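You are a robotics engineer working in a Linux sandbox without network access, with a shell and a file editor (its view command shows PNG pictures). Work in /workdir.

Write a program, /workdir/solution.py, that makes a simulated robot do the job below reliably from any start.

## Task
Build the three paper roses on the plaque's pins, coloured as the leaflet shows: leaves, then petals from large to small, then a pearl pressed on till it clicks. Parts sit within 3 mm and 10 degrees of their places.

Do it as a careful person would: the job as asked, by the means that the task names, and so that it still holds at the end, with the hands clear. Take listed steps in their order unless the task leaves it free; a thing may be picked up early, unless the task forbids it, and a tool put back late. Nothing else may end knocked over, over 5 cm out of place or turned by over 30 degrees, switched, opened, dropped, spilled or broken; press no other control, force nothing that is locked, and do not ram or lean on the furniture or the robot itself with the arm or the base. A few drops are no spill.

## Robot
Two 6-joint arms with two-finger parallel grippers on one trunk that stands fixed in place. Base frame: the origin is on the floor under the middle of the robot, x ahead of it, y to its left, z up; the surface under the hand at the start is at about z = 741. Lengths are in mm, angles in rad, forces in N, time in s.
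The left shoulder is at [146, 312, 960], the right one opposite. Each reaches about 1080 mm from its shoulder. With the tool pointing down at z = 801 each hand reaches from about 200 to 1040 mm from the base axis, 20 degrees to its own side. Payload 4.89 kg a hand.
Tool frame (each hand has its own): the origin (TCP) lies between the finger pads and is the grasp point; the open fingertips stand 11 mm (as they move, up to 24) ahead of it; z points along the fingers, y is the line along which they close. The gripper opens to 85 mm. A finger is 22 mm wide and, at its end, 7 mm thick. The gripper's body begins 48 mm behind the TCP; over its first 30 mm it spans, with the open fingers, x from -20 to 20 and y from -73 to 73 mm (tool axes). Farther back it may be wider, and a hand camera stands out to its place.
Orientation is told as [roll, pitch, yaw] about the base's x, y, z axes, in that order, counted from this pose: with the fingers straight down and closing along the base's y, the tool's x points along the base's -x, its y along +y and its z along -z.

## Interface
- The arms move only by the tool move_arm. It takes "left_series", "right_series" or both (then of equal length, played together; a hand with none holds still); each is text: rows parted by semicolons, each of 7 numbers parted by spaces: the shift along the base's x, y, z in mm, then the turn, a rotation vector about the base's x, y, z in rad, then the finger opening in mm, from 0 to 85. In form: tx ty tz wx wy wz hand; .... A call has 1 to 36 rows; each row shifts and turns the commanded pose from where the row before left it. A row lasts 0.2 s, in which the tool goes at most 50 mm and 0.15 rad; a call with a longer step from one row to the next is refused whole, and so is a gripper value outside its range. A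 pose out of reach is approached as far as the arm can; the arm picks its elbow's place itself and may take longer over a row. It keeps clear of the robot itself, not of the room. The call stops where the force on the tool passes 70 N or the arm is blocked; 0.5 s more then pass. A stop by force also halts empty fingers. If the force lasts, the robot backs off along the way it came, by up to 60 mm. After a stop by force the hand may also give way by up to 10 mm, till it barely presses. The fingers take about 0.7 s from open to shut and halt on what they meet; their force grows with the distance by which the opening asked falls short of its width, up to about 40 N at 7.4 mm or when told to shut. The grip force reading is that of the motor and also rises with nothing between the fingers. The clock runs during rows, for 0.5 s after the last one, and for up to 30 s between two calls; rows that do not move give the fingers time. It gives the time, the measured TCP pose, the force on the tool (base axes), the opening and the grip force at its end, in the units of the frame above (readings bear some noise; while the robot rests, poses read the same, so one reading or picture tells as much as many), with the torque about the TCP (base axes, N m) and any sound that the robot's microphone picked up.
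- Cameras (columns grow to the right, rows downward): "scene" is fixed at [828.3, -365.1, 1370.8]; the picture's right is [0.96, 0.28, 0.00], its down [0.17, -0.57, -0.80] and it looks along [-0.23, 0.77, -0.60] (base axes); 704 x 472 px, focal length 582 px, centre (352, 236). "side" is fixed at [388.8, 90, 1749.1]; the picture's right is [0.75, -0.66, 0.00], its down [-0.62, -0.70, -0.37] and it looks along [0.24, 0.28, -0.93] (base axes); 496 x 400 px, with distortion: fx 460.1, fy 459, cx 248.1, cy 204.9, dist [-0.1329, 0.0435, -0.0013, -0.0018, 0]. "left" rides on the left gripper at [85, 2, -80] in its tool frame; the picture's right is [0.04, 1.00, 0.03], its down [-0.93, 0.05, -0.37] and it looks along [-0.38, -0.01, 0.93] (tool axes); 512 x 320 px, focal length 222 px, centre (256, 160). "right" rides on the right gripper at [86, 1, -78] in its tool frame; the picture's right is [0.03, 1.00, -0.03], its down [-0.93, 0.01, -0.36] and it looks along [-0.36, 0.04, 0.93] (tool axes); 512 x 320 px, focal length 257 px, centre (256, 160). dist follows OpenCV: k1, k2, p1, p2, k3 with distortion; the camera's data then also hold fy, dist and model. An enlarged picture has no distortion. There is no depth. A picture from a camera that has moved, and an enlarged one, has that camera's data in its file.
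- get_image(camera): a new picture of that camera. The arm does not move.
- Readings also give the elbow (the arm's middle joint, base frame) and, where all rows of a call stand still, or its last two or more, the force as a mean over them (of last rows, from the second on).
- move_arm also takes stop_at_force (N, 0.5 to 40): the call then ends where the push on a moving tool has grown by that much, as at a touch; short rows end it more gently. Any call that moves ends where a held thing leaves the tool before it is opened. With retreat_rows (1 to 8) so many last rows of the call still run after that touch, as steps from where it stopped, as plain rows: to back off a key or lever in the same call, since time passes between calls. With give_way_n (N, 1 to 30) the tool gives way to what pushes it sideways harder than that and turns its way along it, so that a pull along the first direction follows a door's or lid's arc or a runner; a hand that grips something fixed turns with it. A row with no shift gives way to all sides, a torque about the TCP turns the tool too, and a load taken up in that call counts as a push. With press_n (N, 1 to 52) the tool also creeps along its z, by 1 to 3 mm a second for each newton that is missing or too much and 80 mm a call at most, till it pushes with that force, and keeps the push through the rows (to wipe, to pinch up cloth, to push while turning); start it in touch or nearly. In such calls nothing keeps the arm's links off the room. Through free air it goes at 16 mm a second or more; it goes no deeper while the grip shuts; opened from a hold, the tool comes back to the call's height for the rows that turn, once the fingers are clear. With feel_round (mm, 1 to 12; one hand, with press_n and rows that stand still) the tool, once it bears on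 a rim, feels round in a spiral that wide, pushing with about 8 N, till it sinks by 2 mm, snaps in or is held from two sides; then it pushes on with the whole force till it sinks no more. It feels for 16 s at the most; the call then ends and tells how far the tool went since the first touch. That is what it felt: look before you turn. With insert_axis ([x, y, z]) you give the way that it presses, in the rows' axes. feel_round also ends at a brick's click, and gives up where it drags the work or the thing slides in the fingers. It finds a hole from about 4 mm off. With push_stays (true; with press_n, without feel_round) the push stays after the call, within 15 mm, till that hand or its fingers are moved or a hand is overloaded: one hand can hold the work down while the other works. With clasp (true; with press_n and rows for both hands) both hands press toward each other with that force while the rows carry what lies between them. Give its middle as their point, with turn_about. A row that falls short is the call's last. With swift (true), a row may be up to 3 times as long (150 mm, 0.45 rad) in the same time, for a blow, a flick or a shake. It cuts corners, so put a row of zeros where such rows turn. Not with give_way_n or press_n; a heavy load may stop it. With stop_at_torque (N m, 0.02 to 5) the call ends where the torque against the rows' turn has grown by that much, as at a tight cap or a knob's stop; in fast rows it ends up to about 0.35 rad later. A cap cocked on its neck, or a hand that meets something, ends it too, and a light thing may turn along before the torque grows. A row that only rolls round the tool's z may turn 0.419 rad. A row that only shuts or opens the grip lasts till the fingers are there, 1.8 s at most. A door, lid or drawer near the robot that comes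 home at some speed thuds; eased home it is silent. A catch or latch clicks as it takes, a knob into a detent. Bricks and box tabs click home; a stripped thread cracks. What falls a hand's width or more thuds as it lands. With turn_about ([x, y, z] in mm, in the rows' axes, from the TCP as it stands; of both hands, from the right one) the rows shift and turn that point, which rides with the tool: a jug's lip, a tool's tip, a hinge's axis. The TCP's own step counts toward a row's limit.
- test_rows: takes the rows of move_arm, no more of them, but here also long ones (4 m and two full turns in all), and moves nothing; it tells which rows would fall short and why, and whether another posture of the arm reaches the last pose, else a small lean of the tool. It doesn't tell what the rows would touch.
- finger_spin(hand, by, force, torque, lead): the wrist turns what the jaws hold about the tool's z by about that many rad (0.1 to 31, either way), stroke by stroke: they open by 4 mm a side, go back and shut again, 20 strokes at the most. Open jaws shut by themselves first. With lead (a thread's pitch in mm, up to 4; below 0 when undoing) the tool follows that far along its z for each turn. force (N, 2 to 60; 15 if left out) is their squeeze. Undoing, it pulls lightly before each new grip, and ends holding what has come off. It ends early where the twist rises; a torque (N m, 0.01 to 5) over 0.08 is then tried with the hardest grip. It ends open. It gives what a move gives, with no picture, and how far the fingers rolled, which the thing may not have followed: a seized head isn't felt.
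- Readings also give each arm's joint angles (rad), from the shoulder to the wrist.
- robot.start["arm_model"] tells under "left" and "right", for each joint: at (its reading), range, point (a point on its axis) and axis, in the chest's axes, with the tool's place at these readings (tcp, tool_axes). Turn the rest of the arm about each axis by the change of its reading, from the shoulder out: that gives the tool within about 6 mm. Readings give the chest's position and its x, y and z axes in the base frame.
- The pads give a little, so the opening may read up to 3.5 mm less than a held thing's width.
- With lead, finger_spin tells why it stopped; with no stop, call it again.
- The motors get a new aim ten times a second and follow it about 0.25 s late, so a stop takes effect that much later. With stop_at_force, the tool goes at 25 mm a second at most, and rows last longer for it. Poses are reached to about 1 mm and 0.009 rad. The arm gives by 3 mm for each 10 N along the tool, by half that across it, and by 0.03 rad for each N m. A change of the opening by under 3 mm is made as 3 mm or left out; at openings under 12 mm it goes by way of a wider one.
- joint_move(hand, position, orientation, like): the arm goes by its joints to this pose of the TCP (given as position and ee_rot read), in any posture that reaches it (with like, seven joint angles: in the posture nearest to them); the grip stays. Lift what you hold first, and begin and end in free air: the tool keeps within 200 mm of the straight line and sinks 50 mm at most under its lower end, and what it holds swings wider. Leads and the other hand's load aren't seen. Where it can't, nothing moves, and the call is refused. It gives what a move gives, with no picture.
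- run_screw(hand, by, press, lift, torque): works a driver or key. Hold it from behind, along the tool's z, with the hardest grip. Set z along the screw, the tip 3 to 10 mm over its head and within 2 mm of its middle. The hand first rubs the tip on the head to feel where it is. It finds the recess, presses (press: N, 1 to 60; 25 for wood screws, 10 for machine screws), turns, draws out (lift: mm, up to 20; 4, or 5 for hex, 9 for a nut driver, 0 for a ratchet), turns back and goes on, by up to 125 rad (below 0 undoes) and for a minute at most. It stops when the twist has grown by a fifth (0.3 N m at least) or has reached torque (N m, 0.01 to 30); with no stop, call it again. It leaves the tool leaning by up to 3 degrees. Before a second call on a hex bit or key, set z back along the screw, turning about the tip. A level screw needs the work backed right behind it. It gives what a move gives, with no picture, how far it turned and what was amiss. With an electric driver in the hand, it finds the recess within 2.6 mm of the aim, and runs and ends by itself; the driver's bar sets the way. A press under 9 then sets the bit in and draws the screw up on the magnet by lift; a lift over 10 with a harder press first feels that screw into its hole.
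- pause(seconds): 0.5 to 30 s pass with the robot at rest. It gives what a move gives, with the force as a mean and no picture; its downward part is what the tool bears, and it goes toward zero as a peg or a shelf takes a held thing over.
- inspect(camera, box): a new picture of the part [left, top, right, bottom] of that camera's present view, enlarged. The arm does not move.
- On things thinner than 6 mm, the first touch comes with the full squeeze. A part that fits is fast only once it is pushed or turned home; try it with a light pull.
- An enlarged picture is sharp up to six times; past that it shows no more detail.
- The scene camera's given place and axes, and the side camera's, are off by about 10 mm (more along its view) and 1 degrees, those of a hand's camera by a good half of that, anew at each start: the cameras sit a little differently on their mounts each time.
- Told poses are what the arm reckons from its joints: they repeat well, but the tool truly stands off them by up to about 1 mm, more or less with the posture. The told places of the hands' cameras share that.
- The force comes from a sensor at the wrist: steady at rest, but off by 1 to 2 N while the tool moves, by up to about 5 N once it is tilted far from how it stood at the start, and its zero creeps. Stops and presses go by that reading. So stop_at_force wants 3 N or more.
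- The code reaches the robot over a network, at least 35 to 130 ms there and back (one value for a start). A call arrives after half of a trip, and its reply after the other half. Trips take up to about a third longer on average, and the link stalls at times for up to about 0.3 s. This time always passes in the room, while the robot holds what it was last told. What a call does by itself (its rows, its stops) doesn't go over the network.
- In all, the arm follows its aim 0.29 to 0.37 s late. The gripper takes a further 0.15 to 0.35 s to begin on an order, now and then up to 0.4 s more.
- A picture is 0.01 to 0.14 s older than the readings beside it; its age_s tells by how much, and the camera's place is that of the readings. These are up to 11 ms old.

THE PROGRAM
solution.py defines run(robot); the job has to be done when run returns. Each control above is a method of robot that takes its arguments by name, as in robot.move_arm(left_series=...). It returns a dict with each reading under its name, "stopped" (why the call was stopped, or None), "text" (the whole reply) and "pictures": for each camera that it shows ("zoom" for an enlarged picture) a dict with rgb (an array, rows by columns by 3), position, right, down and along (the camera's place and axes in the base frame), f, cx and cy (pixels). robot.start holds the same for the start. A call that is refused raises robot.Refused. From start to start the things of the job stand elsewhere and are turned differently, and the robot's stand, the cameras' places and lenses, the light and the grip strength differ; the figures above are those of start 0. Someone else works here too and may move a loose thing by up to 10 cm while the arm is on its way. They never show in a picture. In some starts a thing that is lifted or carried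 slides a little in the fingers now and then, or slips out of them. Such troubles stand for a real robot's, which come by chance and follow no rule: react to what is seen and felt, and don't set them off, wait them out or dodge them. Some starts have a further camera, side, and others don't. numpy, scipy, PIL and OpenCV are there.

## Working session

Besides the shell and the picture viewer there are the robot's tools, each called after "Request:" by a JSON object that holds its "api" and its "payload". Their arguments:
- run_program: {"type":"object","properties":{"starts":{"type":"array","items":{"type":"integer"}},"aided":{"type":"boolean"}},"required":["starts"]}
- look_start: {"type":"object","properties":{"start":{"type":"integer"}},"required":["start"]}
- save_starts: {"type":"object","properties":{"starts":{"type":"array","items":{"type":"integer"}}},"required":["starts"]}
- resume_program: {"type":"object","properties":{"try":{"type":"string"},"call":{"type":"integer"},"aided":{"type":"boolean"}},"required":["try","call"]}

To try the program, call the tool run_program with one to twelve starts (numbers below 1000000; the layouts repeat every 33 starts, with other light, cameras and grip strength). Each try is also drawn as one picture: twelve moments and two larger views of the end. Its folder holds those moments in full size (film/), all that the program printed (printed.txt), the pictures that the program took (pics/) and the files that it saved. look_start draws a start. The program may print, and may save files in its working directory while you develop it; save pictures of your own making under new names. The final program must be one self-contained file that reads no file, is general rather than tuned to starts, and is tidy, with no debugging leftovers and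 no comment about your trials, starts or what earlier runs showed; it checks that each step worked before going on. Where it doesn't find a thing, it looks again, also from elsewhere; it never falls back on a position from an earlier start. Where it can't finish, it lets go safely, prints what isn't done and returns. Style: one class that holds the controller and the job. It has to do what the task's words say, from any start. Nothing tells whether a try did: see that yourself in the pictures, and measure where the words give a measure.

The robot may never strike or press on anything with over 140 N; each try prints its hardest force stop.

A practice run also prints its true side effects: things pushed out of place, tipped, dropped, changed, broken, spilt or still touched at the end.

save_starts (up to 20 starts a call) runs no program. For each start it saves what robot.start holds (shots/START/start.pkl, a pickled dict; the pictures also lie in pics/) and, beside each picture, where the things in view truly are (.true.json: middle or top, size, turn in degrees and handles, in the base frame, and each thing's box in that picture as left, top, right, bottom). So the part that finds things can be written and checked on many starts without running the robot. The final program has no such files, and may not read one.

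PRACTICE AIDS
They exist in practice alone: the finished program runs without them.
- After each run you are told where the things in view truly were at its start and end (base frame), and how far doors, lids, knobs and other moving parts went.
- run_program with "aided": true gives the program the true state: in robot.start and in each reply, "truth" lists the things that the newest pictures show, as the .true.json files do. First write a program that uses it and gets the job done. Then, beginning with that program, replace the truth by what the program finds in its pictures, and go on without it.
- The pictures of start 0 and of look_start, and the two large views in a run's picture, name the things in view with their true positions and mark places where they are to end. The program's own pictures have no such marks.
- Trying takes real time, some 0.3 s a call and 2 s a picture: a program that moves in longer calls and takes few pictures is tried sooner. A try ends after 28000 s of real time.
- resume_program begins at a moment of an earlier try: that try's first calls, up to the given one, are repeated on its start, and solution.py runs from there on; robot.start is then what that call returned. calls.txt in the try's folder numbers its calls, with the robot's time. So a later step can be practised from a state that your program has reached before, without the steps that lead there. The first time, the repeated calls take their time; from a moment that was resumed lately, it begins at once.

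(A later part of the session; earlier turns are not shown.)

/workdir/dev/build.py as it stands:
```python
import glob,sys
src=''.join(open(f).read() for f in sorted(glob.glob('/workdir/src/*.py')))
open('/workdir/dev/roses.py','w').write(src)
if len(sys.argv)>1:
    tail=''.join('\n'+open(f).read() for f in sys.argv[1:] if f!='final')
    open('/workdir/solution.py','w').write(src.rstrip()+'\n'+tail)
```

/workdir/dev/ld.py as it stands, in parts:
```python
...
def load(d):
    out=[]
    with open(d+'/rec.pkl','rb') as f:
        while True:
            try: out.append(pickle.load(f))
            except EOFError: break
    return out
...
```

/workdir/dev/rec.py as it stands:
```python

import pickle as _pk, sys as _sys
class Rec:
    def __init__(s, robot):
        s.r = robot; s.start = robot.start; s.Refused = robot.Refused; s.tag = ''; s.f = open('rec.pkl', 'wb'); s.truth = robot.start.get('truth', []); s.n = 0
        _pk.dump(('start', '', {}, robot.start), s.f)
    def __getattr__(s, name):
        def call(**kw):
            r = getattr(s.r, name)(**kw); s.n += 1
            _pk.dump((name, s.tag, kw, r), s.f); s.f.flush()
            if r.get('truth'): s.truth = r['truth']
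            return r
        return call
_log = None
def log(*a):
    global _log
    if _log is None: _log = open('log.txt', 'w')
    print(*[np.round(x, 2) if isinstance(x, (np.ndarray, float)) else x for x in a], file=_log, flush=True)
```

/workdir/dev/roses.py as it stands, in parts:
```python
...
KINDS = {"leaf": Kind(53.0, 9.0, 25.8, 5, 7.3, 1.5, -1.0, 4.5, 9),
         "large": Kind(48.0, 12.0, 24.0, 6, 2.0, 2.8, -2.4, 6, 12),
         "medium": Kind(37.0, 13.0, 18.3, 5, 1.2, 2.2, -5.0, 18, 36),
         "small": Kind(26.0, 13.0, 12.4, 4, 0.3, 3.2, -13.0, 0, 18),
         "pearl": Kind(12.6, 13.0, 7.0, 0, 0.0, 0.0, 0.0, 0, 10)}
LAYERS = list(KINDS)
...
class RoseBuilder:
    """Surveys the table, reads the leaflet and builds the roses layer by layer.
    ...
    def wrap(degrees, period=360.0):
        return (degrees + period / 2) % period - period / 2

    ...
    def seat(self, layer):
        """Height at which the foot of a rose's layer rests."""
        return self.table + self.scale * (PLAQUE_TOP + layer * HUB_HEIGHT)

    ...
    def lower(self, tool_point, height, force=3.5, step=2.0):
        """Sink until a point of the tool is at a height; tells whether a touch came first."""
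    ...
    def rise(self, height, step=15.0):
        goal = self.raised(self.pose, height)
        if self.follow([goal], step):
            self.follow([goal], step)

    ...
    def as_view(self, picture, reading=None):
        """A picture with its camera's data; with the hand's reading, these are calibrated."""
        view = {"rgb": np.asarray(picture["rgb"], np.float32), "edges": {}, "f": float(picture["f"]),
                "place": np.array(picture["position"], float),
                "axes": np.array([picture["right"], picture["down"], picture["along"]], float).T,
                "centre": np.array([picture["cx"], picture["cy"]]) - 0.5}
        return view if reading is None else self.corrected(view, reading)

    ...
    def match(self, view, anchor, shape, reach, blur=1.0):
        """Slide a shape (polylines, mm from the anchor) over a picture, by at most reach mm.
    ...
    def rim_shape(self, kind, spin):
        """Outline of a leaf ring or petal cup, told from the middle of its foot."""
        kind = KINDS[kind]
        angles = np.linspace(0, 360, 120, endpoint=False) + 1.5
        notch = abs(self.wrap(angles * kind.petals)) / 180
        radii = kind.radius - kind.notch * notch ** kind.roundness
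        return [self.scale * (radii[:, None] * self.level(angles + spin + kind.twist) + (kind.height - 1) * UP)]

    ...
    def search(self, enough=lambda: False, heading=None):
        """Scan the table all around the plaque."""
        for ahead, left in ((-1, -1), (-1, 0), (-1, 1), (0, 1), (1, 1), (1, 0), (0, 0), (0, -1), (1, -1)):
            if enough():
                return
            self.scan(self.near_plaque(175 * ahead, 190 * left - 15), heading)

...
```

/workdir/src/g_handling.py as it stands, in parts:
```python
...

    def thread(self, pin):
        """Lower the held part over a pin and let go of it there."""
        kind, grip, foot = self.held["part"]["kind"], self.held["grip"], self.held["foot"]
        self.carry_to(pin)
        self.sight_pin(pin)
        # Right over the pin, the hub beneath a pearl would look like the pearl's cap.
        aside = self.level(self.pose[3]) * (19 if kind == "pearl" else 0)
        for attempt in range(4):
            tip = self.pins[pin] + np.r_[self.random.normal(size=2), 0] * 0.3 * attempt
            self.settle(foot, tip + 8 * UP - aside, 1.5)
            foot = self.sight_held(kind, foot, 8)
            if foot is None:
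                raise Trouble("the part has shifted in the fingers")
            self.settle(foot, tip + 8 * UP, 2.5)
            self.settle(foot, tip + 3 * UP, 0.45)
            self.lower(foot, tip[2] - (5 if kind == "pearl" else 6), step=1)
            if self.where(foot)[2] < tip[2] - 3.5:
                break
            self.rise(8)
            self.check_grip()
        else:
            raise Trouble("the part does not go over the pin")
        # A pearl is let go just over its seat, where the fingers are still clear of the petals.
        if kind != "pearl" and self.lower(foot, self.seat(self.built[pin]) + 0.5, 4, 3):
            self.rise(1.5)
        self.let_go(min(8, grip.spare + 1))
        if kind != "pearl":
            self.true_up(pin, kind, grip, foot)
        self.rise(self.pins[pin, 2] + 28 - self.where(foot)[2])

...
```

View /tmp/m.png

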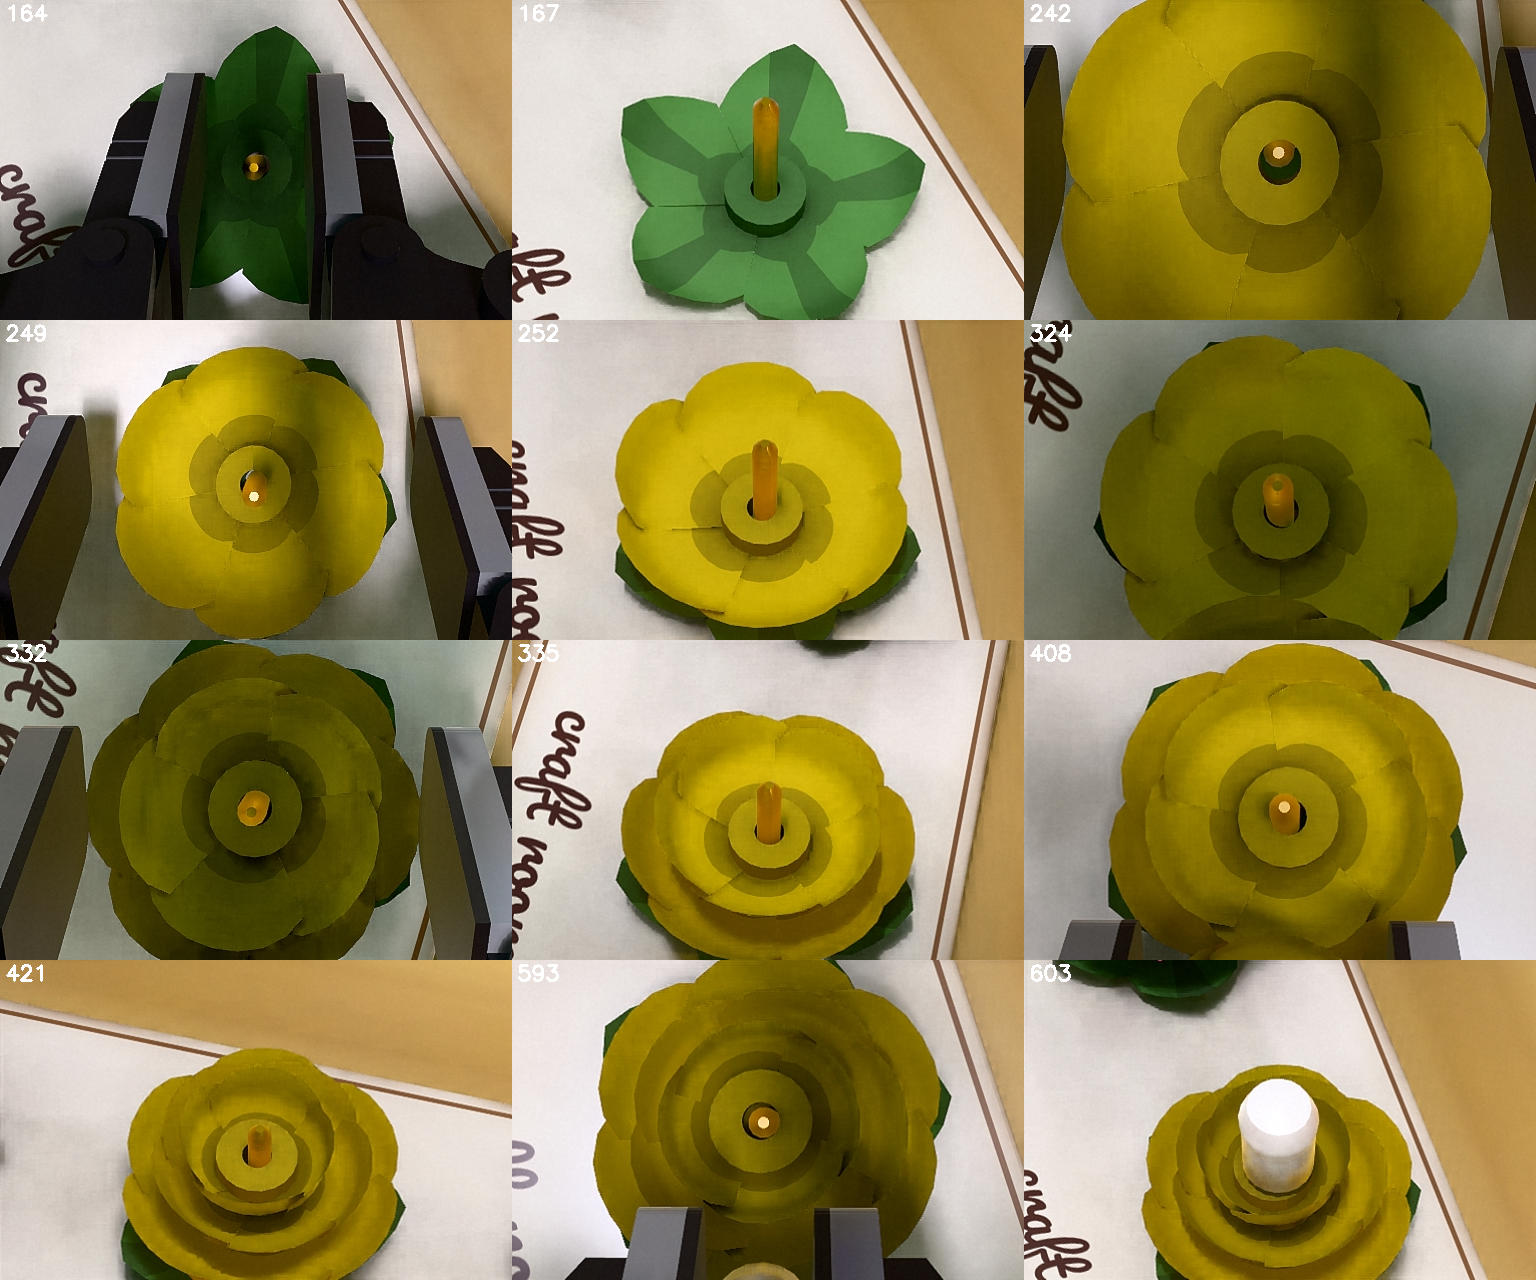

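```bash
cd /workdir && python3 - <<'E'
import sys,json,cv2,numpy as np
sys.path.insert(0,'dev')
from roses import *
b=RoseBuilder.__new__(RoseBuilder); b.scale=1.02
table=732
for n in (242,249,252,324,332,335,408,421,593,603):
    d=json.load(open('runs/047_start923657/pics/%03d_zoom.json'%n)); d['rgb']=cv2.imread('runs/047_start923657/pics/%03d_zoom.png'%n)[...,::-1]
    v=b.as_view(d)
    z=749.5 if n!=242 else 783
    place=np.array([762,159,z])
    sp=np.arange(0,60,2)
    r=np.array([b.match(v,place,b.rim_shape('large',s),6,3.0)[0] for s in sp])
    r1=np.array([b.match(v,place,b.rim_shape('large',s),6,1.5)[0] for s in sp])
    print(n, b.wrap(sp[r.argmax()]+101,60), round(r.max(),2), round(r.min(),2), '|', b.wrap(sp[r1.argmax()]+101,60), round(r1.max(),2))
E
sed -n 225,335p runs/047_start923657/calls.txt | tr '\n' ';'; cat src/c_motion.py src/b_geometry.py
```

```text
242 27.0 0.12 0.06 | 29.0 0.09
249 -1.0 0.23 0.17 | -1.0 0.18
252 1.0 0.35 0.26 | 1.0 0.24
324 3.0 0.23 0.15 | 3.0 0.17
332 13.0 0.21 0.15 | 11.0 0.19
335 -17.0 0.28 0.2 | -21.0 0.21
408 -21.0 0.19 0.12 | -7.0 0.14
421 -17.0 0.28 0.18 | -17.0 0.2
593 -17.0 0.19 0.14 | 3.0 0.16
603 -17.0 0.29 0.19 | 15.0 0.2
225 338.0 s move_arm;226 338.1 s inspect;227 340.2 s move_arm;228 341.3 s move_arm;229 343.3 s move_arm;230 344.8 s move_arm;231 346.4 s move_arm;232 347.9 s move_arm;233 349.1 s move_arm;234 350.3 s move_arm;235 350.4 s inspect;236 354.1 s move_arm;237 354.2 s inspect;238 356.0 s move_arm;239 356.1 s inspect;240 357.3 s move_arm;241 358.5 s move_arm;242 359.6 s move_arm;243 362.4 s move_arm;244 364.5 s move_arm;245 366.1 s move_arm;246 366.2 s inspect;247 368.3 s move_arm;248 370.0 s move_arm;249 370.1 s inspect;250 373.7 s move_arm;251 373.8 s inspect;252 374.8 s inspect;253 377.5 s move_arm;254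 377.6 s inspect;255 379.3 s move_arm;256 380.4 s move_arm;257 382.4 s move_arm;258 383.9 s move_arm;259 385.1 s move_arm;260 386.2 s move_arm;261 386.3 s inspect;262 389.4 s move_arm;263 389.5 s inspect;264 391.1 s move_arm;265 391.2 s inspect;266 392.4 s move_arm;267 395.0 s move_arm;268 396.9 s move_arm;269 397.8 s move_arm;270 399.2 s move_arm;271 399.2 s inspect;272 401.3 s move_arm;273 403.0 s move_arm;274 403.1 s inspect;275 406.6 s move_arm;276 406.6 s inspect;277 407.6 s inspect;278 410.5 s move_arm;279 410.5 s inspect;280 412.2 s move_arm;281 413.6 s move_arm;282 415.5 s move_arm;283 417.1 s move_arm;284 418.3 s move_arm;285 419.4 s move_arm;286 419.5 s inspect;287 422.9 s move_arm;288 423.0 s inspect;289 424.6 s move_arm;290 424.7 s inspect;291 425.9 s move_arm;292 428.5 s move_arm;293 430.3 s move_arm;294 431.3 s move_arm;295 432.8 s move_arm;296 432.9 s inspect;297 435.0 s move_arm;298 436.6 s move_arm;299 436.7 s inspect;300 440.2 s move_arm;301 440.3 s inspect;302 441.3 s inspect;303 442.8 s inspect;304 445.9 s move_arm;305 446.0 s inspect;306 447.7 s move_arm;307 448.9 s move_arm;308 450.8 s move_arm;309 452.4 s move_arm;310 453.5 s move_arm;311 454.7 s move_arm;312 454.8 s inspect;313 458.6 s move_arm;314 458.7 s inspect;315 460.3 s move_arm;316 460.4 s inspect;317 461.6 s move_arm;318 462.8 s move_arm;319 463.9 s move_arm;320 465.1 s move_arm;321 466.3 s move_arm;322 468.8 s move_arm;323 470.7 s move_arm;324 471.7 s move_arm;325 473.2 s move_arm;326 473.3 s inspect;327 475.4 s move_arm;328 477.0 s move_arm;329 477.1 s inspect;330 480.9 s move_arm;331 481.0 s inspect;332 482.0 s inspect;333 485.4 s move_arm;334 485.5 s inspect;335 487.9 s move_arm;    # ------------------------------------------------------------------ motion

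    @staticmethod
    def tool_of(reading):
        """Position and axes of the left tool in a reading."""
        return (np.array(reading["left_position"], float),
                Rotation.from_euler("xyz", reading["left_ee_rot"]).as_matrix() @ TOOL_DOWN)

    @property
    def position(self):
        return self.tool_of(self.reading)[0]

    @property
    def axes(self):
        return self.tool_of(self.reading)[1]

    def resync(self):
        """Take the measured pose as the commanded one."""
        joints = self.reading["left_joint angles"]
        wound = 180 + np.degrees(joints[6] - joints[0])
        heading = wound + self.wrap(self.bearing(self.axes[:, 1]) + 90 - wound)
        lean = np.degrees(np.arctan2(self.axes[2, 0], -self.axes[2, 2]))
        self.pose = np.array([*self.position, heading, lean])
        self.aimed_axes = self.axes

    def follow(self, corners, step=45.0, rest=0, **options):
        """Run through poses; returns why the arm stopped early, or None."""
        poses = list(self.in_steps([self.pose, *corners], step)[1:]) + [corners[-1]] * rest
        while poses:
            rows = []
            for pose in poses[:36]:
                axes = self.frame(pose[3], pose[4])
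                turn = Rotation.from_matrix(axes @ self.aimed_axes.T).as_rotvec()
                turn /= max(1, np.linalg.norm(turn) / 0.148)
                rows.append(" ".join(f"{v:.6f}" for v in (*(pose - self.pose)[:3], *turn, self.opening)))
                self.pose = pose
                self.aimed_axes = Rotation.from_rotvec(turn).as_matrix() @ self.aimed_axes
            poses = poses[36:]
            self.reading = self.robot.move_arm(left_series=";".join(rows), **options)
            if "snap" in self.reading["text"] and len(self.pins):
                self.clicked[np.linalg.norm(self.pins - self.position, axis=1).argmin()] = True
            if self.reading["stopped"]:
                self.resync()
                return self.reading["stopped"]
        return None

    def set_fingers(self, opening):
        self.opening = float(opening)
        self.follow([self.pose], rest=2)

    def travel(self, goal, load=None, step=45.0):
        """Go to a pose by a free way."""
        for _ in range(4):
            stop = self.follow(self.route(goal, self.gap(), load)[1:], step, rest=1)
            if load is not None:
                self.check_grip()
            if not stop and np.linalg.norm(self.position - goal[:3]) < 6:
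                return
            if not stop:
                self.resync()
            elif "held thing" not in stop:
                break
        raise Trouble(stop or "the arm did not arrive")

    def gap(self):
        return max(self.opening, self.reading["left_opening"])

    def check_grip(self):
        if self.reading["left_gripper_force"] < 2.5:
            self.held = None
            raise Trouble("the part is not in the fingers")

    def where(self, tool_point):
        """Where a point of the tool frame is now."""
        return self.position + self.axes @ tool_point

    def settle(self, tool_point, place, tolerance):
        """Bring a point of the tool closely to a place; slight turns shift the joints' coarse steps."""
        turn = self.pose[3:]
        for attempt in range(10):
            error = place - self.where(tool_point)
            if np.linalg.norm(error * [1, 1, 0.4]) < tolerance * (1 + attempt / 10):
                return
            error *= 1 if np.linalg.norm(error) > 1 else 0.7
            self.follow([np.r_[self.pose[:3] + error, turn + self.random.uniform(-0.3, 0.3, 2)]], 12, rest=1)

    def lower(self, tool_point, height, force=3.5, step=2.0):
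        """Sink until a point of the tool is at a height; tells whether a touch came first."""
        for _ in range(3):
            way = height - self.where(tool_point)[2]
            stop = self.follow([self.raised(self.pose, way)], step, stop_at_force=force) if way < 0 else None
            if stop and "blocked" in stop:
                raise Trouble(stop)
            if not stop or "held thing" not in stop:
                return bool(stop)
        return False

    def rise(self, height, step=15.0):
        goal = self.raised(self.pose, height)
        if self.follow([goal], step):
            self.follow([goal], step)

    def park_right_arm(self):
        shift = PARKED_RIGHT - self.reading["right_position"]
        count = int(np.linalg.norm(shift) / 45) + 1
        row = "{:.3f} {:.3f} {:.3f} 0 0 0 85".format(*shift / count)
        self.reading = self.robot.move_arm(right_series=";".join([row] * count))

    # ------------------------------------------------------------------ geometry

    @staticmethod
    def level(degrees):
        """Horizontal unit vector(s) of a compass direction."""
        angle = np.radians(degrees)
        return np.stack([np.cos(angle), np.sin(angle), np.zeros_like(angle)], -1)

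    @staticmethod
    def bearing(vector):
        return np.degrees(np.arctan2(vector[..., 1], vector[..., 0]))

    @staticmethod
    def wrap(degrees, period=360.0):
        return (degrees + period / 2) % period - period / 2

    def frame(self, heading, lean):
        """Tool axes, as columns, of one or many poses."""
        ahead = self.level(heading)
        lean = np.radians(lean)[..., None]
        x = ahead * np.cos(lean) + UP * np.sin(lean)
        z = ahead * np.sin(lean) - UP * np.cos(lean)
        return np.stack([x, np.cross(z, x), z], -1)

    def pose_with(self, tool_point, place, heading, lean):
        """The pose that puts a point of the tool frame at a place."""
        return np.array([*(place - self.frame(heading, lean) @ tool_point), heading, lean])

    @staticmethod
    def raised(pose, height):
        return pose + np.array([0, 0, height, 0, 0])

    @staticmethod
    def finger_tip(opening):
        """How far the fingertips stand ahead of the TCP."""
        return float(np.interp(opening, [0, 13, 25, 40, 50, 60, 72, 85],
                               [23.8, 24.0, 23.5, 22.2, 20.7, 18.6, 15.3, 10.8]))

    def low_corner(self, opening, lean):
        """The point between the lowest corners of the finger pads, in the tool frame."""
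        return np.array([-11.0 if lean >= 0 else 11.0, 0, self.finger_tip(opening)])

    def measure_arm(self):
        """Take the link lengths of the left arm from its model."""
        model = self.robot.start["arm_model"]["left"]
        base, shoulder, _, elbow, wrist, knuckle, flange = np.array(model["point"])
        hinge, swivel = np.array(model["axis"])[[1, 5]]
        self.base = base + self.robot.start["chest position"]
        self.upper_arm = np.linalg.norm(np.cross(elbow - shoulder, hinge))
        self.forearm = np.linalg.norm(np.cross(wrist - elbow, hinge))
        self.arm_offset = abs((knuckle - base) @ hinge)
        self.wrist_across = abs((knuckle - wrist) @ hinge)
        self.wrist_along = (flange - knuckle) @ swivel
        self.hand_length = np.linalg.norm(model["tcp"] - knuckle - self.wrist_along * swivel)
        self.roll_limit = np.degrees(model["range"][6][1])

    def arm_shape(self, poses):
        """Points along the arm for each pose, and the slack (about mm) left in reach and wrist."""
        axes = self.frame(poses[:, 3], poses[:, 4])
        centre = poses[:, :3] - self.hand_length * axes[..., 2]
        out = centre - self.base
        span = np.hypot(out[:, 0], out[:, 1])
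        swing = self.bearing(out) + np.degrees(np.arcsin(np.minimum(1, self.arm_offset / span)))
        ahead, right = self.level(swing), self.level(swing - 90)
        swivel = np.cross(right, axes[..., 2])
        spread = np.linalg.norm(swivel, axis=1)
        swivel /= spread[:, None]
        knuckle = centre - self.wrist_along * swivel
        wrist = knuckle - self.wrist_across * right
        far, high = np.sum((wrist - self.base) * ahead, 1), wrist[:, 2] - self.base[2]
        reach = np.hypot(far, high)
        bend = (reach ** 2 + self.upper_arm ** 2 - self.forearm ** 2) / (2 * reach * self.upper_arm)
        rise = (np.arctan2(high, far) + np.arccos(np.clip(bend, -1, 1)))[:, None]
        elbow = self.base + self.upper_arm * (ahead * np.cos(rise) + UP * np.sin(rise))
        roll = np.degrees(np.arccos(np.clip(-np.sum(axes[..., 0] * swivel, 1), -1, 1)))
        roll = np.where(abs(poses[:, 3] - swing - 180) < 180, roll, 180)
        slack = np.min([self.upper_arm + self.forearm - 12 - reach, reach - 260, far - 60,
                        span - 220, 4 * (self.roll_limit - 2 - roll), 200 * (spread - 0.45)], 0)
        links = [np.linspace(elbow, wrist, 6), np.linspace(wrist, knuckle, 3), centre[None]]
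        return np.concatenate(links).swapaxes(0, 1), slack

    def hand_shape(self, opening):
        """Balls (x, y, z, radius) in the tool frame that cover the hand."""
        half, tip = opening / 2, self.finger_tip(opening)
        balls = [(*(self.lens()["place"] + [0, 0, -22]), 29), (50, 0, -115, 22), (-38, 0, -104, 28)]
        balls += [(0, 0, z, 42) for z in (-100, -130, -165, -200)]
        for side in (-1, 1):
            for x in (-11, -4, 4, 11):
                balls += [(x, side * (half + y), tip - back, 0) for y, back in
                          ((0, 0), (7, 0), (13, 6), (0, 12), (13, 14), (0, 24), (14, 24))]
            balls.append((0, side * (half + 8), tip - 44, 19))
            balls += [(0, side * y, z, 22) for y in (15, 42 + opening / 9) for z in (-50, -78)]
        return np.array(balls, float)

    def posts(self, without=None):
        """Upright cylinders (x, y, radius, top) around the loose parts, the pins and the roses."""
        posts = [(*part["place"][:2], max(KINDS[part["kind"]].width, 19) * self.scale / 2 + 2,
                  part["place"][2] + (20 if part["kind"] == "pearl" else 14))
                 for part in self.parts if part is not without]
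        for pin, count in zip(self.pins, self.built):
            posts.append((*pin[:2], 3, pin[2]))
            for layer, kind in enumerate(list(KINDS.values())[:count]):
                posts.append((*pin[:2], kind.width * self.scale / 2 + 1,
                              self.seat(layer) + (kind.height if kind.petals else PEARL_LENGTH + 2)))
        return np.array(posts).reshape(-1, 4)

    def seat(self, layer):
        """Height at which the foot of a rose's layer rests."""
        return self.table + self.scale * (PLAQUE_TOP + layer * HUB_HEIGHT)

    def clearance(self, poses, opening, load=None, posts=None):
        """Room (mm) that each pose leaves the hand and the arm; below zero it collides or is out of reach."""
        poses = np.atleast_2d(poses)
        posts = self.posts() if posts is None else posts
        hand = self.hand_shape(opening)
        if load is not None:
            hand = np.vstack([hand, load])
        arm, room = self.arm_shape(poses)
        near = poses[:, None, :3] + hand[:, :3] @ self.frame(poses[:, 3], poses[:, 4]).swapaxes(1, 2)
        points = np.concatenate([near, arm], 1)
        radius = np.concatenate([hand[:, 3], np.full(arm.shape[1], ARM_RADIUS)])
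        bulky = radius > 0
        room = np.minimum(room, (points[:, bulky, 2] - radius[bulky] - self.table).min(1))
        if len(posts):
            aside = np.linalg.norm(points[:, :, None, :2] - posts[:, :2], axis=-1) - posts[:, 2]
            above = points[:, :, None, 2] - posts[:, 3]
            room = np.minimum(room, (np.maximum(aside, above).min(2) - radius).min(1))
        if self.plaque:
            aside = self.plaque_distance(points, with_blocks=True) - 2
            room = np.minimum(room, (np.maximum(aside, points[..., 2] - self.seat(0)) - radius).min(1))
        for faces in self.solids:
            outside = (points @ faces[:, :3].T + faces[:, 3]).max(2)
            room = np.minimum(room, (outside - radius).min(1))
        return room

    @staticmethod
    def in_steps(corners, step):
        """Poses along straight legs, at most one row apart."""
        poses = [corners[0]]
        for a, b in zip(corners, corners[1:]):
            count = max(np.linalg.norm(b[:3] - a[:3]) / step, np.hypot(*(b[3:] - a[3:])) / 7.5)
            poses.extend(np.linspace(a, b, int(np.ceil(count)) + 1)[1:])
        return np.array(poses)

    def detour(self, start, goal):
        """Corners of a random way up, over and down; it draws the hand in, where it turns freely."""
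        wide = self.random.uniform(0.1, 1)
        inward = (self.base - (start + goal)[:3] / 2)[:2] * self.random.uniform(0, 0.55)
        aside = np.r_[wide * (inward + 110 * self.random.normal(size=2)), 0, 0, 0]
        top = max(start[2], goal[2]) + self.random.uniform(0, 220) * wide
        lifted = [self.raised(end, self.random.uniform(-0.3, 1.3, 1).clip(0, 1)[0] * (top - end[2]))
                  for end in (start, goal)]
        middle = []
        for share, turned in np.sort(self.random.uniform(-0.7, 1.7, (2, 2)).clip(0, 1), 0):
            corner = start + (goal - start) * [share, share, 0, turned, share] + aside
            corner[2] = top
            corner[4] *= 1 - wide * self.random.integers(2)
            middle.append(corner)
        return [start, lifted[0], *middle, lifted[1], goal]

    def route(self, goal, opening, load=None):
        """Corners of a free way from here to the goal."""
        start = self.pose
        ends = self.clearance(np.array([start, goal]), opening, load)

        def free(corners):
            poses = self.in_steps(corners, 15)
            gone = np.r_[0, np.cumsum(np.linalg.norm(np.diff(poses, axis=0), axis=1))]
            needed = np.minimum(ends[0] - 1 + gone / 20, ends[1] - 1 + (gone[-1] - gone) / 20).clip(None, 6)
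            return all(np.all(self.clearance(poses[::every], opening, load) >= needed[::every])
                       for every in (6, 1))

        def length(corners):
            return np.linalg.norm(np.diff(corners, axis=0) * [1, 1, 2, 1, 4], axis=1).sum()

        if free([start, goal]):
            return [start, goal]
        for _ in range(5):
            for corners in sorted((self.detour(start, goal) for _ in range(400)), key=length):
                if self.clearance(np.array(corners[2:4]), opening, load).min() > 0 and free(corners):
                    return corners
        raise Trouble("no free way for the arm")
```

```bash
cd /workdir && python3 - <<'E'
import glob,re
for f in sorted(glob.glob('runs/046_*/log.txt')):
    L=open(f).read().split('\n'); kind=None; out={}
    for i,l in enumerate(L):
        if l.startswith('====='): kind=l.split()[-1]
        m=re.match(r'\d+ lower [\d.]+ 4 3 -> (\w+) err ([-\d.]+)',l)
        if m: out.setdefault(kind,[]).append(m.group(1)[0]+m.group(2))
        m=re.search(r'true_up SPINERR (\S+) OFF (\S+)',l)
        if m: out[kind][-1]+='/%s,%s'%m.groups()
    print(f.split('/')[1],out)
E
python3 - <<'E'
import pickle,glob,re
f=sorted(glob.glob('/workdir/runs/046_*'))[0]
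L=open(f+'/log.txt').read().split('\n'); ns=[]
for l in L:
    if l.startswith('====='): kind=l.split()[-1]
    m=re.match(r'(\d+) lower [\d.]+ 4 3',l)
    if m: ns.append((int(m.group(1)),kind))
R=[];fh=open(f+'/rec.pkl','rb')
try:
    while 1:
        r=pickle.load(fh); R.append((r[0],r[3].get('left_wrist_force'),r[3].get('left_position'),r[3].get('left_opening')))
except EOFError: pass
for n,k in ns: print(k,[(round(R[i][1][2],1),round(R[i][2][2],1),round(R[i][3])) for i in range(n-1,n+3) if R[i][1] is not None])
E
```

```text
046_start158 {'leaf': ['F0.12/1,1', 'F0.12/1,-3', 'F-0.42/0,-0'], 'large': ['F0.54/1,1', 'F1.05/0,-0', 'F0.64/1,-1'], 'medium': ['T3.42/0,-0', 'T4.17/-2,-0', 'T3.88/0,-0'], 'small': ['T4.18/0,-0', 'T5.02/0,-0', 'T4.61/1,-1']}
046_start212129 {'leaf': ['F0.31/0,-1', 'F-0.01/0,-1', 'F-0.19/0,-1'], 'large': ['T1.09/-1,2', 'T1.55/0,1', 'T-0.04/1,-0'], 'medium': ['T4.51/-1,6', 'T3.18/-1,-0', 'T4.87/-2,1'], 'small': ['T3.68/1,-0', 'T3.68/0,1', 'T4.08/0,1']}
046_start216648 {'leaf': ['F-0.17/0,-1', 'F1.32/-1,-2', 'F0.55/0,1'], 'large': ['F0.52/0,1', 'T1.16/0,-1', 'T1.55/0,-1'], 'medium': ['T3.87/0,-1', 'T3.76/-1,0', 'T3.39/-1,0'], 'small': ['T4.47/-1,0', 'T4.17/0,1', 'T4.41/0,1']}
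046_start263344 {'leaf': ['F0.12/0,-1', 'F0.72/0,-3', 'F0.33/1,-2'], 'large': ['F0.09/-1,0', 'T0.81/0,1', 'F0.96/1,0'], 'medium': ['T3.96/0,3', 'T3.36/0,-1', 'T3.99/0,1'], 'small': ['T3.82/0,3', 'T4.37/0,-1', 'T4.26/-1,0']}
leaf [(-1.4, 804.3, 13), (-0.2, 779.4, 13), (-0.4, 779.4, 19)]
leaf [(-1.3, 804.6, 13), (-0.1, 779.4, 13), (-0.4, 779.4, 18)]
leaf [(-2.0, 804.0, 13), (0.2, 778.8, 13), (0.0, 778.9, 19)]
large [(-0.1, 800.5, 49), (1.5, 782.3, 49), (-0.1, 781.4, 57)]
large [(-0.3, 801.0, 49), (1.9, 782.9, 49), (-0.1, 782.8, 58)]
large [(-0.2, 801.9, 49), (2.0, 782.5, 49), (-0.7, 781.7, 58)]
medium [(-0.5, 802.3, 38), (1.1, 792.6, 38), (-0.5, 793.8, 38), (-0.4, 793.9, 47)]
medium [(-0.4, 801.9, 38), (1.0, 792.5, 38), (-0.1, 793.8, 38), (0.1, 793.9, 47)]
medium [(-1.0, 802.2, 38), (0.4, 792.6, 38), (-0.7, 793.5, 38), (-1.2, 794.0, 47)]
small [(-1.0, 803.1, 26), (1.3, 799.7, 26), (-0.2, 800.7, 26), (-0.4, 800.8, 34)]
small [(1.5, 802.0, 26), (2.7, 800.1, 26), (1.0, 801.7, 26), (0.8, 801.7, 34)]
small [(-0.6, 802.3, 27), (1.2, 800.0, 27), (-0.6, 801.3, 27), (-0.7, 801.3, 35)]
```

```bash
cd /workdir && python3 - <<'E'
p='src/g_handling.py'; s=open(p).read()
old='''        # A pearl is let go just over its seat, where the fingers are still clear of the petals.
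        if kind != "pearl" and self.lower(foot, self.seat(self.built[pin]) + 0.5, 4, 3):
            self.rise(1.5)
'''
new='''        if kind != "pearl" and self.lower(foot, self.release_height(self.built[pin], grip), 4, 3):
            self.rise(1.5)
'''
assert old in s; s=s.replace(old,new)
old='''    def thread(self, pin):
'''
new='''    def release_height(self, layer, grip):
        """How low a held part's foot can go with the fingers still clear of the layer beneath."""
        if layer == 0:
            return self.seat(0) + 0.5
        return self.seat(layer - 1) + KINDS[LAYERS[layer - 1]].height * self.scale + 2 - grip.clear

    def thread(self, pin):
'''
s=s.replace(old,new); open(p,'w').write(s)
E
python3 dev/build.py dev/rec.py dev/trace.py; df -h /workdir | tail -1
```

```text
/dev/vda        252G   18G   64G  22% /
```

Request:
{"api": "run_program", "payload": {"starts": [923657,718196,5926,33980], "aided": true}}

```text
start 923657: the program ran to its end; ended at 975 s after 654 calls; force stops 0; side effects: none; picture: runs/048_start923657/film.png
truly, at the start (base frame, mm): leaf ring middle [760.0, 323.0, 736.0], turned 99.0 degrees; leaf ring middle [628.0, 302.0, 736.0], turned -96.0 degrees; leaf ring middle [889.0, -149.0, 736.0], turned 63.0 degrees; large petal cup middle [509.0, -21.0, 738.0], turned -90.0 degrees; large petal cup middle [785.0, -31.0, 738.0], turned -134.0 degrees; large petal cup middle [509.0, 275.0, 738.0], turned -117.0 degrees; medium petal cup middle [903.0, 86.0, 738.0], turned 107.0 degrees; medium petal cup middle [897.0, 332.0, 738.0], turned 129.0 degrees; medium petal cup middle [861.0, 288.0, 738.0], turned -168.0 degrees; small petal cup middle [867.0, 208.0, 738.0], turned -136.0 degrees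; small petal cup middle [682.0, -79.0, 738.0], turned -30.0 degrees; small petal cup middle [623.0, 124.0, 738.0], turned -71.0 degrees; pearl stud middle [856.0, 392.0, 738.0], turned -18.0 degrees; pearl stud middle [1038.0, 264.0, 738.0], turned 58.0 degrees; pearl stud middle [905.0, -33.0, 738.0], turned 64.0 degrees; short shop wall middle [682.0, -178.0, 777.0], turned -86.0 degrees
truly, at the end (base frame, mm): leaf ring middle [777.0, 232.0, 748.0], turned 114.0 degrees; leaf ring middle [762.0, 159.0, 748.0], turned -102.0 degrees; leaf ring middle [747.0, 87.0, 748.0], turned 115.0 degrees; large petal cup middle [777.0, 232.0, 755.0], turned -101.0 degrees; large petal cup middle [762.0, 159.0, 755.0], turned -100.0 degrees; large petal cup middle [747.0, 87.0, 755.0], turned -101.0 degrees; medium petal cup middle [776.0, 232.0, 761.0], turned 116.0 degrees; medium petal cup middle [762.0, 159.0, 761.0], turned 116.0 degrees; medium petal cup middle [747.0, 87.0, 761.0], turned -171.0 degrees; small petal cup middle [777.0, 233.0, 767.0], turned -101.0 degrees; small petal cup middle [763.0, 160.0, 767.0], turned -12.0 degrees; small petal cup middle [748.0, 87.0, 767.0], turned -101.0 degrees; pearl stud middle [777.0, 232.0, 777.0], turned 38.0 degrees; pearl stud middle [747.0, 87.0, 777.0], turned 96.0 degrees; pearl stud middle [762.0, 160.0, 777.0], turned 51.0 degrees; door plaque middle [752.0, 161.0, 753.0], turned -101.0 degrees
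trouble: the part is no longer where it was seen
all three roses are built
spin [-1, -1, 0, 0, 1, 0, 1, 1, 2, 0, -1, 0] tilt 0

start 718196: the program ran to its end; ended at 867 s after 606 calls; force stops 0; side effects: none; picture: runs/048_start718196/film.png
truly, at the start (base frame, mm): leaf ring middle [749.0, -69.0, 735.0], turned 142.0 degrees; leaf ring middle [907.0, 327.0, 735.0], turned -9.0 degrees; leaf ring middle [863.0, -161.0, 735.0], turned 74.0 degrees; large petal cup middle [875.0, 164.0, 736.0], turned -132.0 degrees; large petal cup middle [519.0, 90.0, 736.0], turned 117.0 degrees; large petal cup middle [780.0, 430.0, 736.0], turned 15.0 degrees; medium petal cup middle [570.0, 367.0, 736.0], turned 91.0 degrees; medium petal cup middle [609.0, 130.0, 736.0], turned 135.0 degrees; medium petal cup middle [669.0, 360.0, 736.0], turned -118.0 degrees; small petal cup middle [812.0, 232.0, 737.0], turned 91.0 degrees; small petal cup middle [771.0, 324.0, 737.0], turned 7.0 degrees; small petal cup middle [937.0, 179.0, 737.0], turned 73.0 degrees; pearl stud middle [920.0, 6.0, 736.0], turned 12.0 degrees; pearl stud middle [623.0, 67.0, 736.0], turned -85.0 degrees; pearl stud middle [791.0, -38.0, 736.0], turned 54.0 degrees; short shop wall middle [650.0, -177.0, 778.0], turned -103.0 degrees
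truly, at the end (base frame, mm): leaf ring middle [729.0, 166.0, 746.0], turned -174.0 degrees; leaf ring middle [745.0, 237.0, 746.0], turned -29.0 degrees; leaf ring middle [712.0, 96.0, 746.0], turned 113.0 degrees; large petal cup middle [746.0, 237.0, 753.0], turned -103.0 degrees; large petal cup middle [729.0, 166.0, 753.0], turned 136.0 degrees; large petal cup middle [712.0, 96.0, 753.0], turned 16.0 degrees; medium petal cup middle [745.0, 237.0, 759.0], turned 114.0 degrees; medium petal cup middle [729.0, 166.0, 759.0], turned 114.0 degrees; medium petal cup middle [713.0, 96.0, 759.0], turned -103.0 degrees; small petal cup middle [746.0, 236.0, 765.0], turned 78.0 degrees; small petal cup middle [729.0, 167.0, 765.0], turned -13.0 degrees; small petal cup middle [712.0, 97.0, 765.0], turned 76.0 degrees; pearl stud middle [712.0, 96.0, 774.0], turned 67.0 degrees; pearl stud middle [745.0, 237.0, 774.0], turned 34.0 degrees; pearl stud middle [729.0, 166.0, 774.0], turned 58.0 degrees; door plaque middle [720.0, 169.0, 751.0], turned -103.0 degrees
trouble: the part is not in the fingers
all three roses are built
spin [1, 2, 0, 0, -1, -1, 1, 1, 0, 1, 0, -1] tilt 0

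start 5926: the program ran to its end; ended at 904 s after 652 calls; force stops 0; side effects: none; picture: runs/048_start5926/film.png
truly, at the start (base frame, mm): leaf ring middle [956.0, 360.0, 740.0], turned -8.0 degrees; leaf ring middle [918.0, -119.0, 740.0], turned 67.0 degrees; leaf ring middle [578.0, 0.0, 740.0], turned 13.0 degrees; large petal cup middle [800.0, 323.0, 742.0], turned 66.0 degrees; large petal cup middle [947.0, 270.0, 742.0], turned -179.0 degrees; large petal cup middle [669.0, 132.0, 742.0], turned 98.0 degrees; medium petal cup middle [654.0, 20.0, 742.0], turned 32.0 degrees; medium petal cup middle [959.0, -37.0, 742.0], turned 50.0 degrees; medium petal cup middle [791.0, -92.0, 742.0], turned 129.0 degrees; small petal cup middle [872.0, 327.0, 742.0], turned -106.0 degrees; small petal cup middle [568.0, 71.0, 742.0], turned -57.0 degrees; small petal cup middle [875.0, 61.0, 742.0], turned 84.0 degrees; pearl stud middle [979.0, 134.0, 742.0], turned 128.0 degrees; pearl stud middle [1042.0, 223.0, 742.0], turned -115.0 degrees; pearl stud middle [920.0, 166.0, 742.0], turned -15.0 degrees; shop sign middle [733.0, -198.0, 757.0], turned -118.0 degrees
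truly, at the end (base frame, mm): leaf ring middle [836.0, 220.0, 752.0], turned -31.0 degrees; leaf ring middle [802.0, 77.0, 752.0], turned 111.0 degrees; leaf ring middle [819.0, 149.0, 752.0], turned 40.0 degrees; large petal cup middle [836.0, 219.0, 759.0], turned 77.0 degrees; large petal cup middle [819.0, 149.0, 759.0], turned -162.0 degrees; large petal cup middle [802.0, 78.0, 759.0], turned 76.0 degrees; medium petal cup middle [836.0, 220.0, 765.0], turned 40.0 degrees; medium petal cup middle [819.0, 148.0, 765.0], turned 113.0 degrees; medium petal cup middle [802.0, 78.0, 765.0], turned -175.0 degrees; small petal cup middle [836.0, 220.0, 771.0], turned -104.0 degrees; small petal cup middle [819.0, 149.0, 771.0], turned 167.0 degrees; small petal cup middle [802.0, 78.0, 771.0], turned 166.0 degrees; pearl stud middle [819.0, 149.0, 780.0], turned 36.0 degrees; pearl stud middle [802.0, 77.0, 780.0], turned 48.0 degrees; pearl stud middle [836.0, 220.0, 780.0], turned 37.0 degrees; door plaque middle [809.0, 151.0, 757.0], turned -103.0 degrees
trouble: the part is not in the fingers
trouble: the yellow rose's small part is not on its seat
all three roses are built
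spin [0, -2, -1, 0, 1, -1, -1, 0, 0, -1, 0, -1] tilt 0

start 33980: the program ran to its end; ended at 862 s after 586 calls; force stops 0; side effects: none; picture: runs/048_start33980/film.png
truly, at the start (base frame, mm): leaf ring middle [940.0, 214.0, 736.0], turned -65.0 degrees; leaf ring middle [564.0, 174.0, 736.0], turned -170.0 degrees; leaf ring middle [734.0, 61.0, 736.0], turned 153.0 degrees; large petal cup middle [686.0, 421.0, 738.0], turned -23.0 degrees; large petal cup middle [965.0, 407.0, 738.0], turned -50.0 degrees; large petal cup middle [866.0, 139.0, 738.0], turned 111.0 degrees; medium petal cup middle [929.0, 135.0, 738.0], turned -158.0 degrees; medium petal cup middle [839.0, 436.0, 738.0], turned -62.0 degrees; medium petal cup middle [875.0, 363.0, 738.0], turned 1.0 degrees; small petal cup middle [635.0, 307.0, 738.0], turned -25.0 degrees; small petal cup middle [551.0, 296.0, 738.0], turned -102.0 degrees; small petal cup middle [837.0, 264.0, 738.0], turned -17.0 degrees; pearl stud middle [879.0, -38.0, 738.0], turned -70.0 degrees; pearl stud middle [621.0, 68.0, 738.0], turned 167.0 degrees; pearl stud middle [753.0, -3.0, 738.0], turned -177.0 degrees; street lamp middle [659.0, -169.0, 782.0], turned -113.0 degrees
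truly, at the end (base frame, mm): leaf ring middle [747.0, 315.0, 748.0], turned -97.0 degrees; leaf ring middle [729.0, 174.0, 748.0], turned -169.0 degrees; leaf ring middle [738.0, 245.0, 748.0], turned -170.0 degrees; large petal cup middle [747.0, 315.0, 755.0], turned -36.0 degrees; large petal cup middle [738.0, 244.0, 755.0], turned -37.0 degrees; large petal cup middle [729.0, 174.0, 755.0], turned 143.0 degrees; medium petal cup middle [747.0, 316.0, 760.0], turned -98.0 degrees; medium petal cup middle [738.0, 245.0, 760.0], turned -98.0 degrees; medium petal cup middle [729.0, 174.0, 760.0], turned 45.0 degrees; small petal cup middle [747.0, 315.0, 766.0], turned -6.0 degrees; small petal cup middle [738.0, 245.0, 766.0], turned -98.0 degrees; small petal cup middle [729.0, 174.0, 766.0], turned -5.0 degrees; pearl stud middle [729.0, 174.0, 775.0], turned 51.0 degrees; pearl stud middle [747.0, 315.0, 775.0], turned 70.0 degrees; pearl stud middle [738.0, 245.0, 775.0], turned 73.0 degrees; door plaque middle [729.0, 246.0, 752.0], turned -97.0 degrees
all three roses are built
spin [0, 0, -1, 1, 0, 0, -1, -1, -2, 1, -1, 2] tilt 0
```

```bash
cd /workdir && grep -h -E "snap" runs/048_*/log.txt runs/046_*/log.txt | sed -E 's/.*\] \[/[/' | tr '\n' ' '; echo; grep -c " 4 3 -> True" runs/048_*/log.txt; python3 - <<'E'
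L=[l.split() for l in open('/workdir/runs/047_start718196/calls.txt')]
run=[];t0=0
for l in L:
    t=float(l[1]); 
    if l[3]=='move_arm': run.append((l[0],round(t-t0,1)))
    else:
        if len(run)>14: print(run[0][0],run[-1][0],[d for _,d in run])
        run=[]
    t0=t
if len(run)>14: print(run[0][0],run[-1][0],[d for _,d in run])
E
grep -h -B4 "press_pearl" runs/048_start718196/log.txt | cut -c1-200
```

```text
[-1.9, 0.5, 20.9] 0.0 [-1.9, -0.4, 18.0] 0.0 [-0.8, -0.8, 12.6] 0.0 [-2.3, 0.3, 23.4] 0.0 [-1.3, 1.5, 16.2] 0.0 [0.5, -0.1, 11.9] 0.0 [-2.2, 1.0, 24.0] 0.0 [-1.5, 0.3, 21.1] 0.0 [-1.9, 1.1, 24.5] 0.0 [-0.7, -0.1, 14.5] 0.0 [-4.7, 2.0, 24.8] 0.0 [-2.7, 0.0, 20.2] 0.0 [-0.5, -0.9, 13.4] 0.0 [-1.5, 0.5, 13.0] 0.0 [-0.5, 0.4, 14.0] 0.0 [-0.8, 0.3, 17.4] 0.0 [0.0, -0.1, 24.6] 0.0 [-1.0, 0.1, 15.5] 0.0 [-2.3, -0.2, 18.2] 0.0 [-2.0, 1.4, 22.4] 0.0 [-1.9, 1.9, 20.6] 0.0 [-1.5, 1.4, 12.3] 0.0 [-2.5, 0.1, 10.8] 0.0 [-1.9, 0.4, 20.2] 0.0 
runs/048_start33980/log.txt:0
runs/048_start5926/log.txt:0
runs/048_start718196/log.txt:0
runs/048_start923657/log.txt:0
417 433 [1.7, 1.3, 1.1, 1.7, 1.1, 2.8, 0.9, 1.7, 1.1, 1.2, 6.2, 1.8, 4.4, 0.9, 1.7, 1.3, 3.7]
438 453 [1.7, 1.1, 1.1, 1.7, 2.8, 0.9, 1.7, 1.1, 1.1, 3.4, 1.7, 4.1, 0.9, 1.7, 1.3, 2.4]
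484 525 [2.5, 2.1, 1.1, 2.5, 1.1, 1.1, 1.1, 1.1, 1.2, 1.1, 1.1, 1.1, 1.1, 1.1, 1.1, 1.1, 1.2, 1.1, 1.1, 1.1, 1.1, 1.1, 1.2, 1.1, 1.1, 1.1, 1.3, 1.2, 1.1, 2.7, 1.1, 1.1, 1.2, 1.1, 1.1, 1.1, 1.1, 1.1, 1.1, 1.2, 1.3, 2.8]
530 548 [1.6, 1.2, 1.7, 1.1, 1.1, 1.1, 1.1, 2.6, 0.9, 1.7, 1.1, 1.1, 3.4, 1.9, 3.6, 0.9, 1.5, 1.3, 2.7]
591 605 [1.6, 1.1, 1.7, 2.6, 0.9, 1.7, 1.1, 1.3, 4.7, 1.7, 3.8, 1.0, 1.5, 1.3, 2.7]
630 645 [2.3, 2.1, 1.1, 2.4, 1.1, 1.1, 1.1, 1.3, 1.1, 1.1, 1.2, 1.1, 1.1, 1.3, 1.7, 1.9]
478 set_fingers 0 -> None 0.0 23.2N
480 settle [744.6 237.1 796.6] 1.00 -> None err [0.2 -0.1 -0.1]
481 lower 779.34 -> True err 4.96
491    !!  ['heard: snap'] [-2.2, 1.0, 24.0] 0.0
492 press_pearl 0 -> None 
--
537 set_fingers 0 -> None 0.0 23.0N
538 settle [728.6 166.5 796.6] 1.00 -> None err [0.1 -0.2 0.5]
539 lower 779.34 -> True err 4.86
547    !!  ['heard: snap'] [-1.5, 0.3, 21.1] 0.0
548 press_pearl 1 -> None 
--
591 set_fingers 0 -> None 0.0 22.7N
592 settle [712.4 96.7 796.6] 1.00 -> None err [0.5 0.3 1.2]
593 lower 779.34 -> True err 4.76
602    !!  ['heard: snap'] [-1.9, 1.1, 24.5] 0.0
603 press_pearl 2 -> None 
```

```bash
cd /workdir && python3 dev/build.py final && cp solution.py dev/final_v6.py && grep -c -i -E "truth|pickle|open\(|debug" solution.py; awk 'length>112' solution.py | wc -l; tail -5 solution.py; for n in 190040 860205 882845 210108 551890 907004 423463 201057 361774 777413 64219 438870; do ls -d runs/*start$n shots/$n 2>/dev/null; done; echo checked
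```

```text
0
0
            print("all three roses are built")


def run(robot):
    RoseBuilder(robot).build()
checked
```

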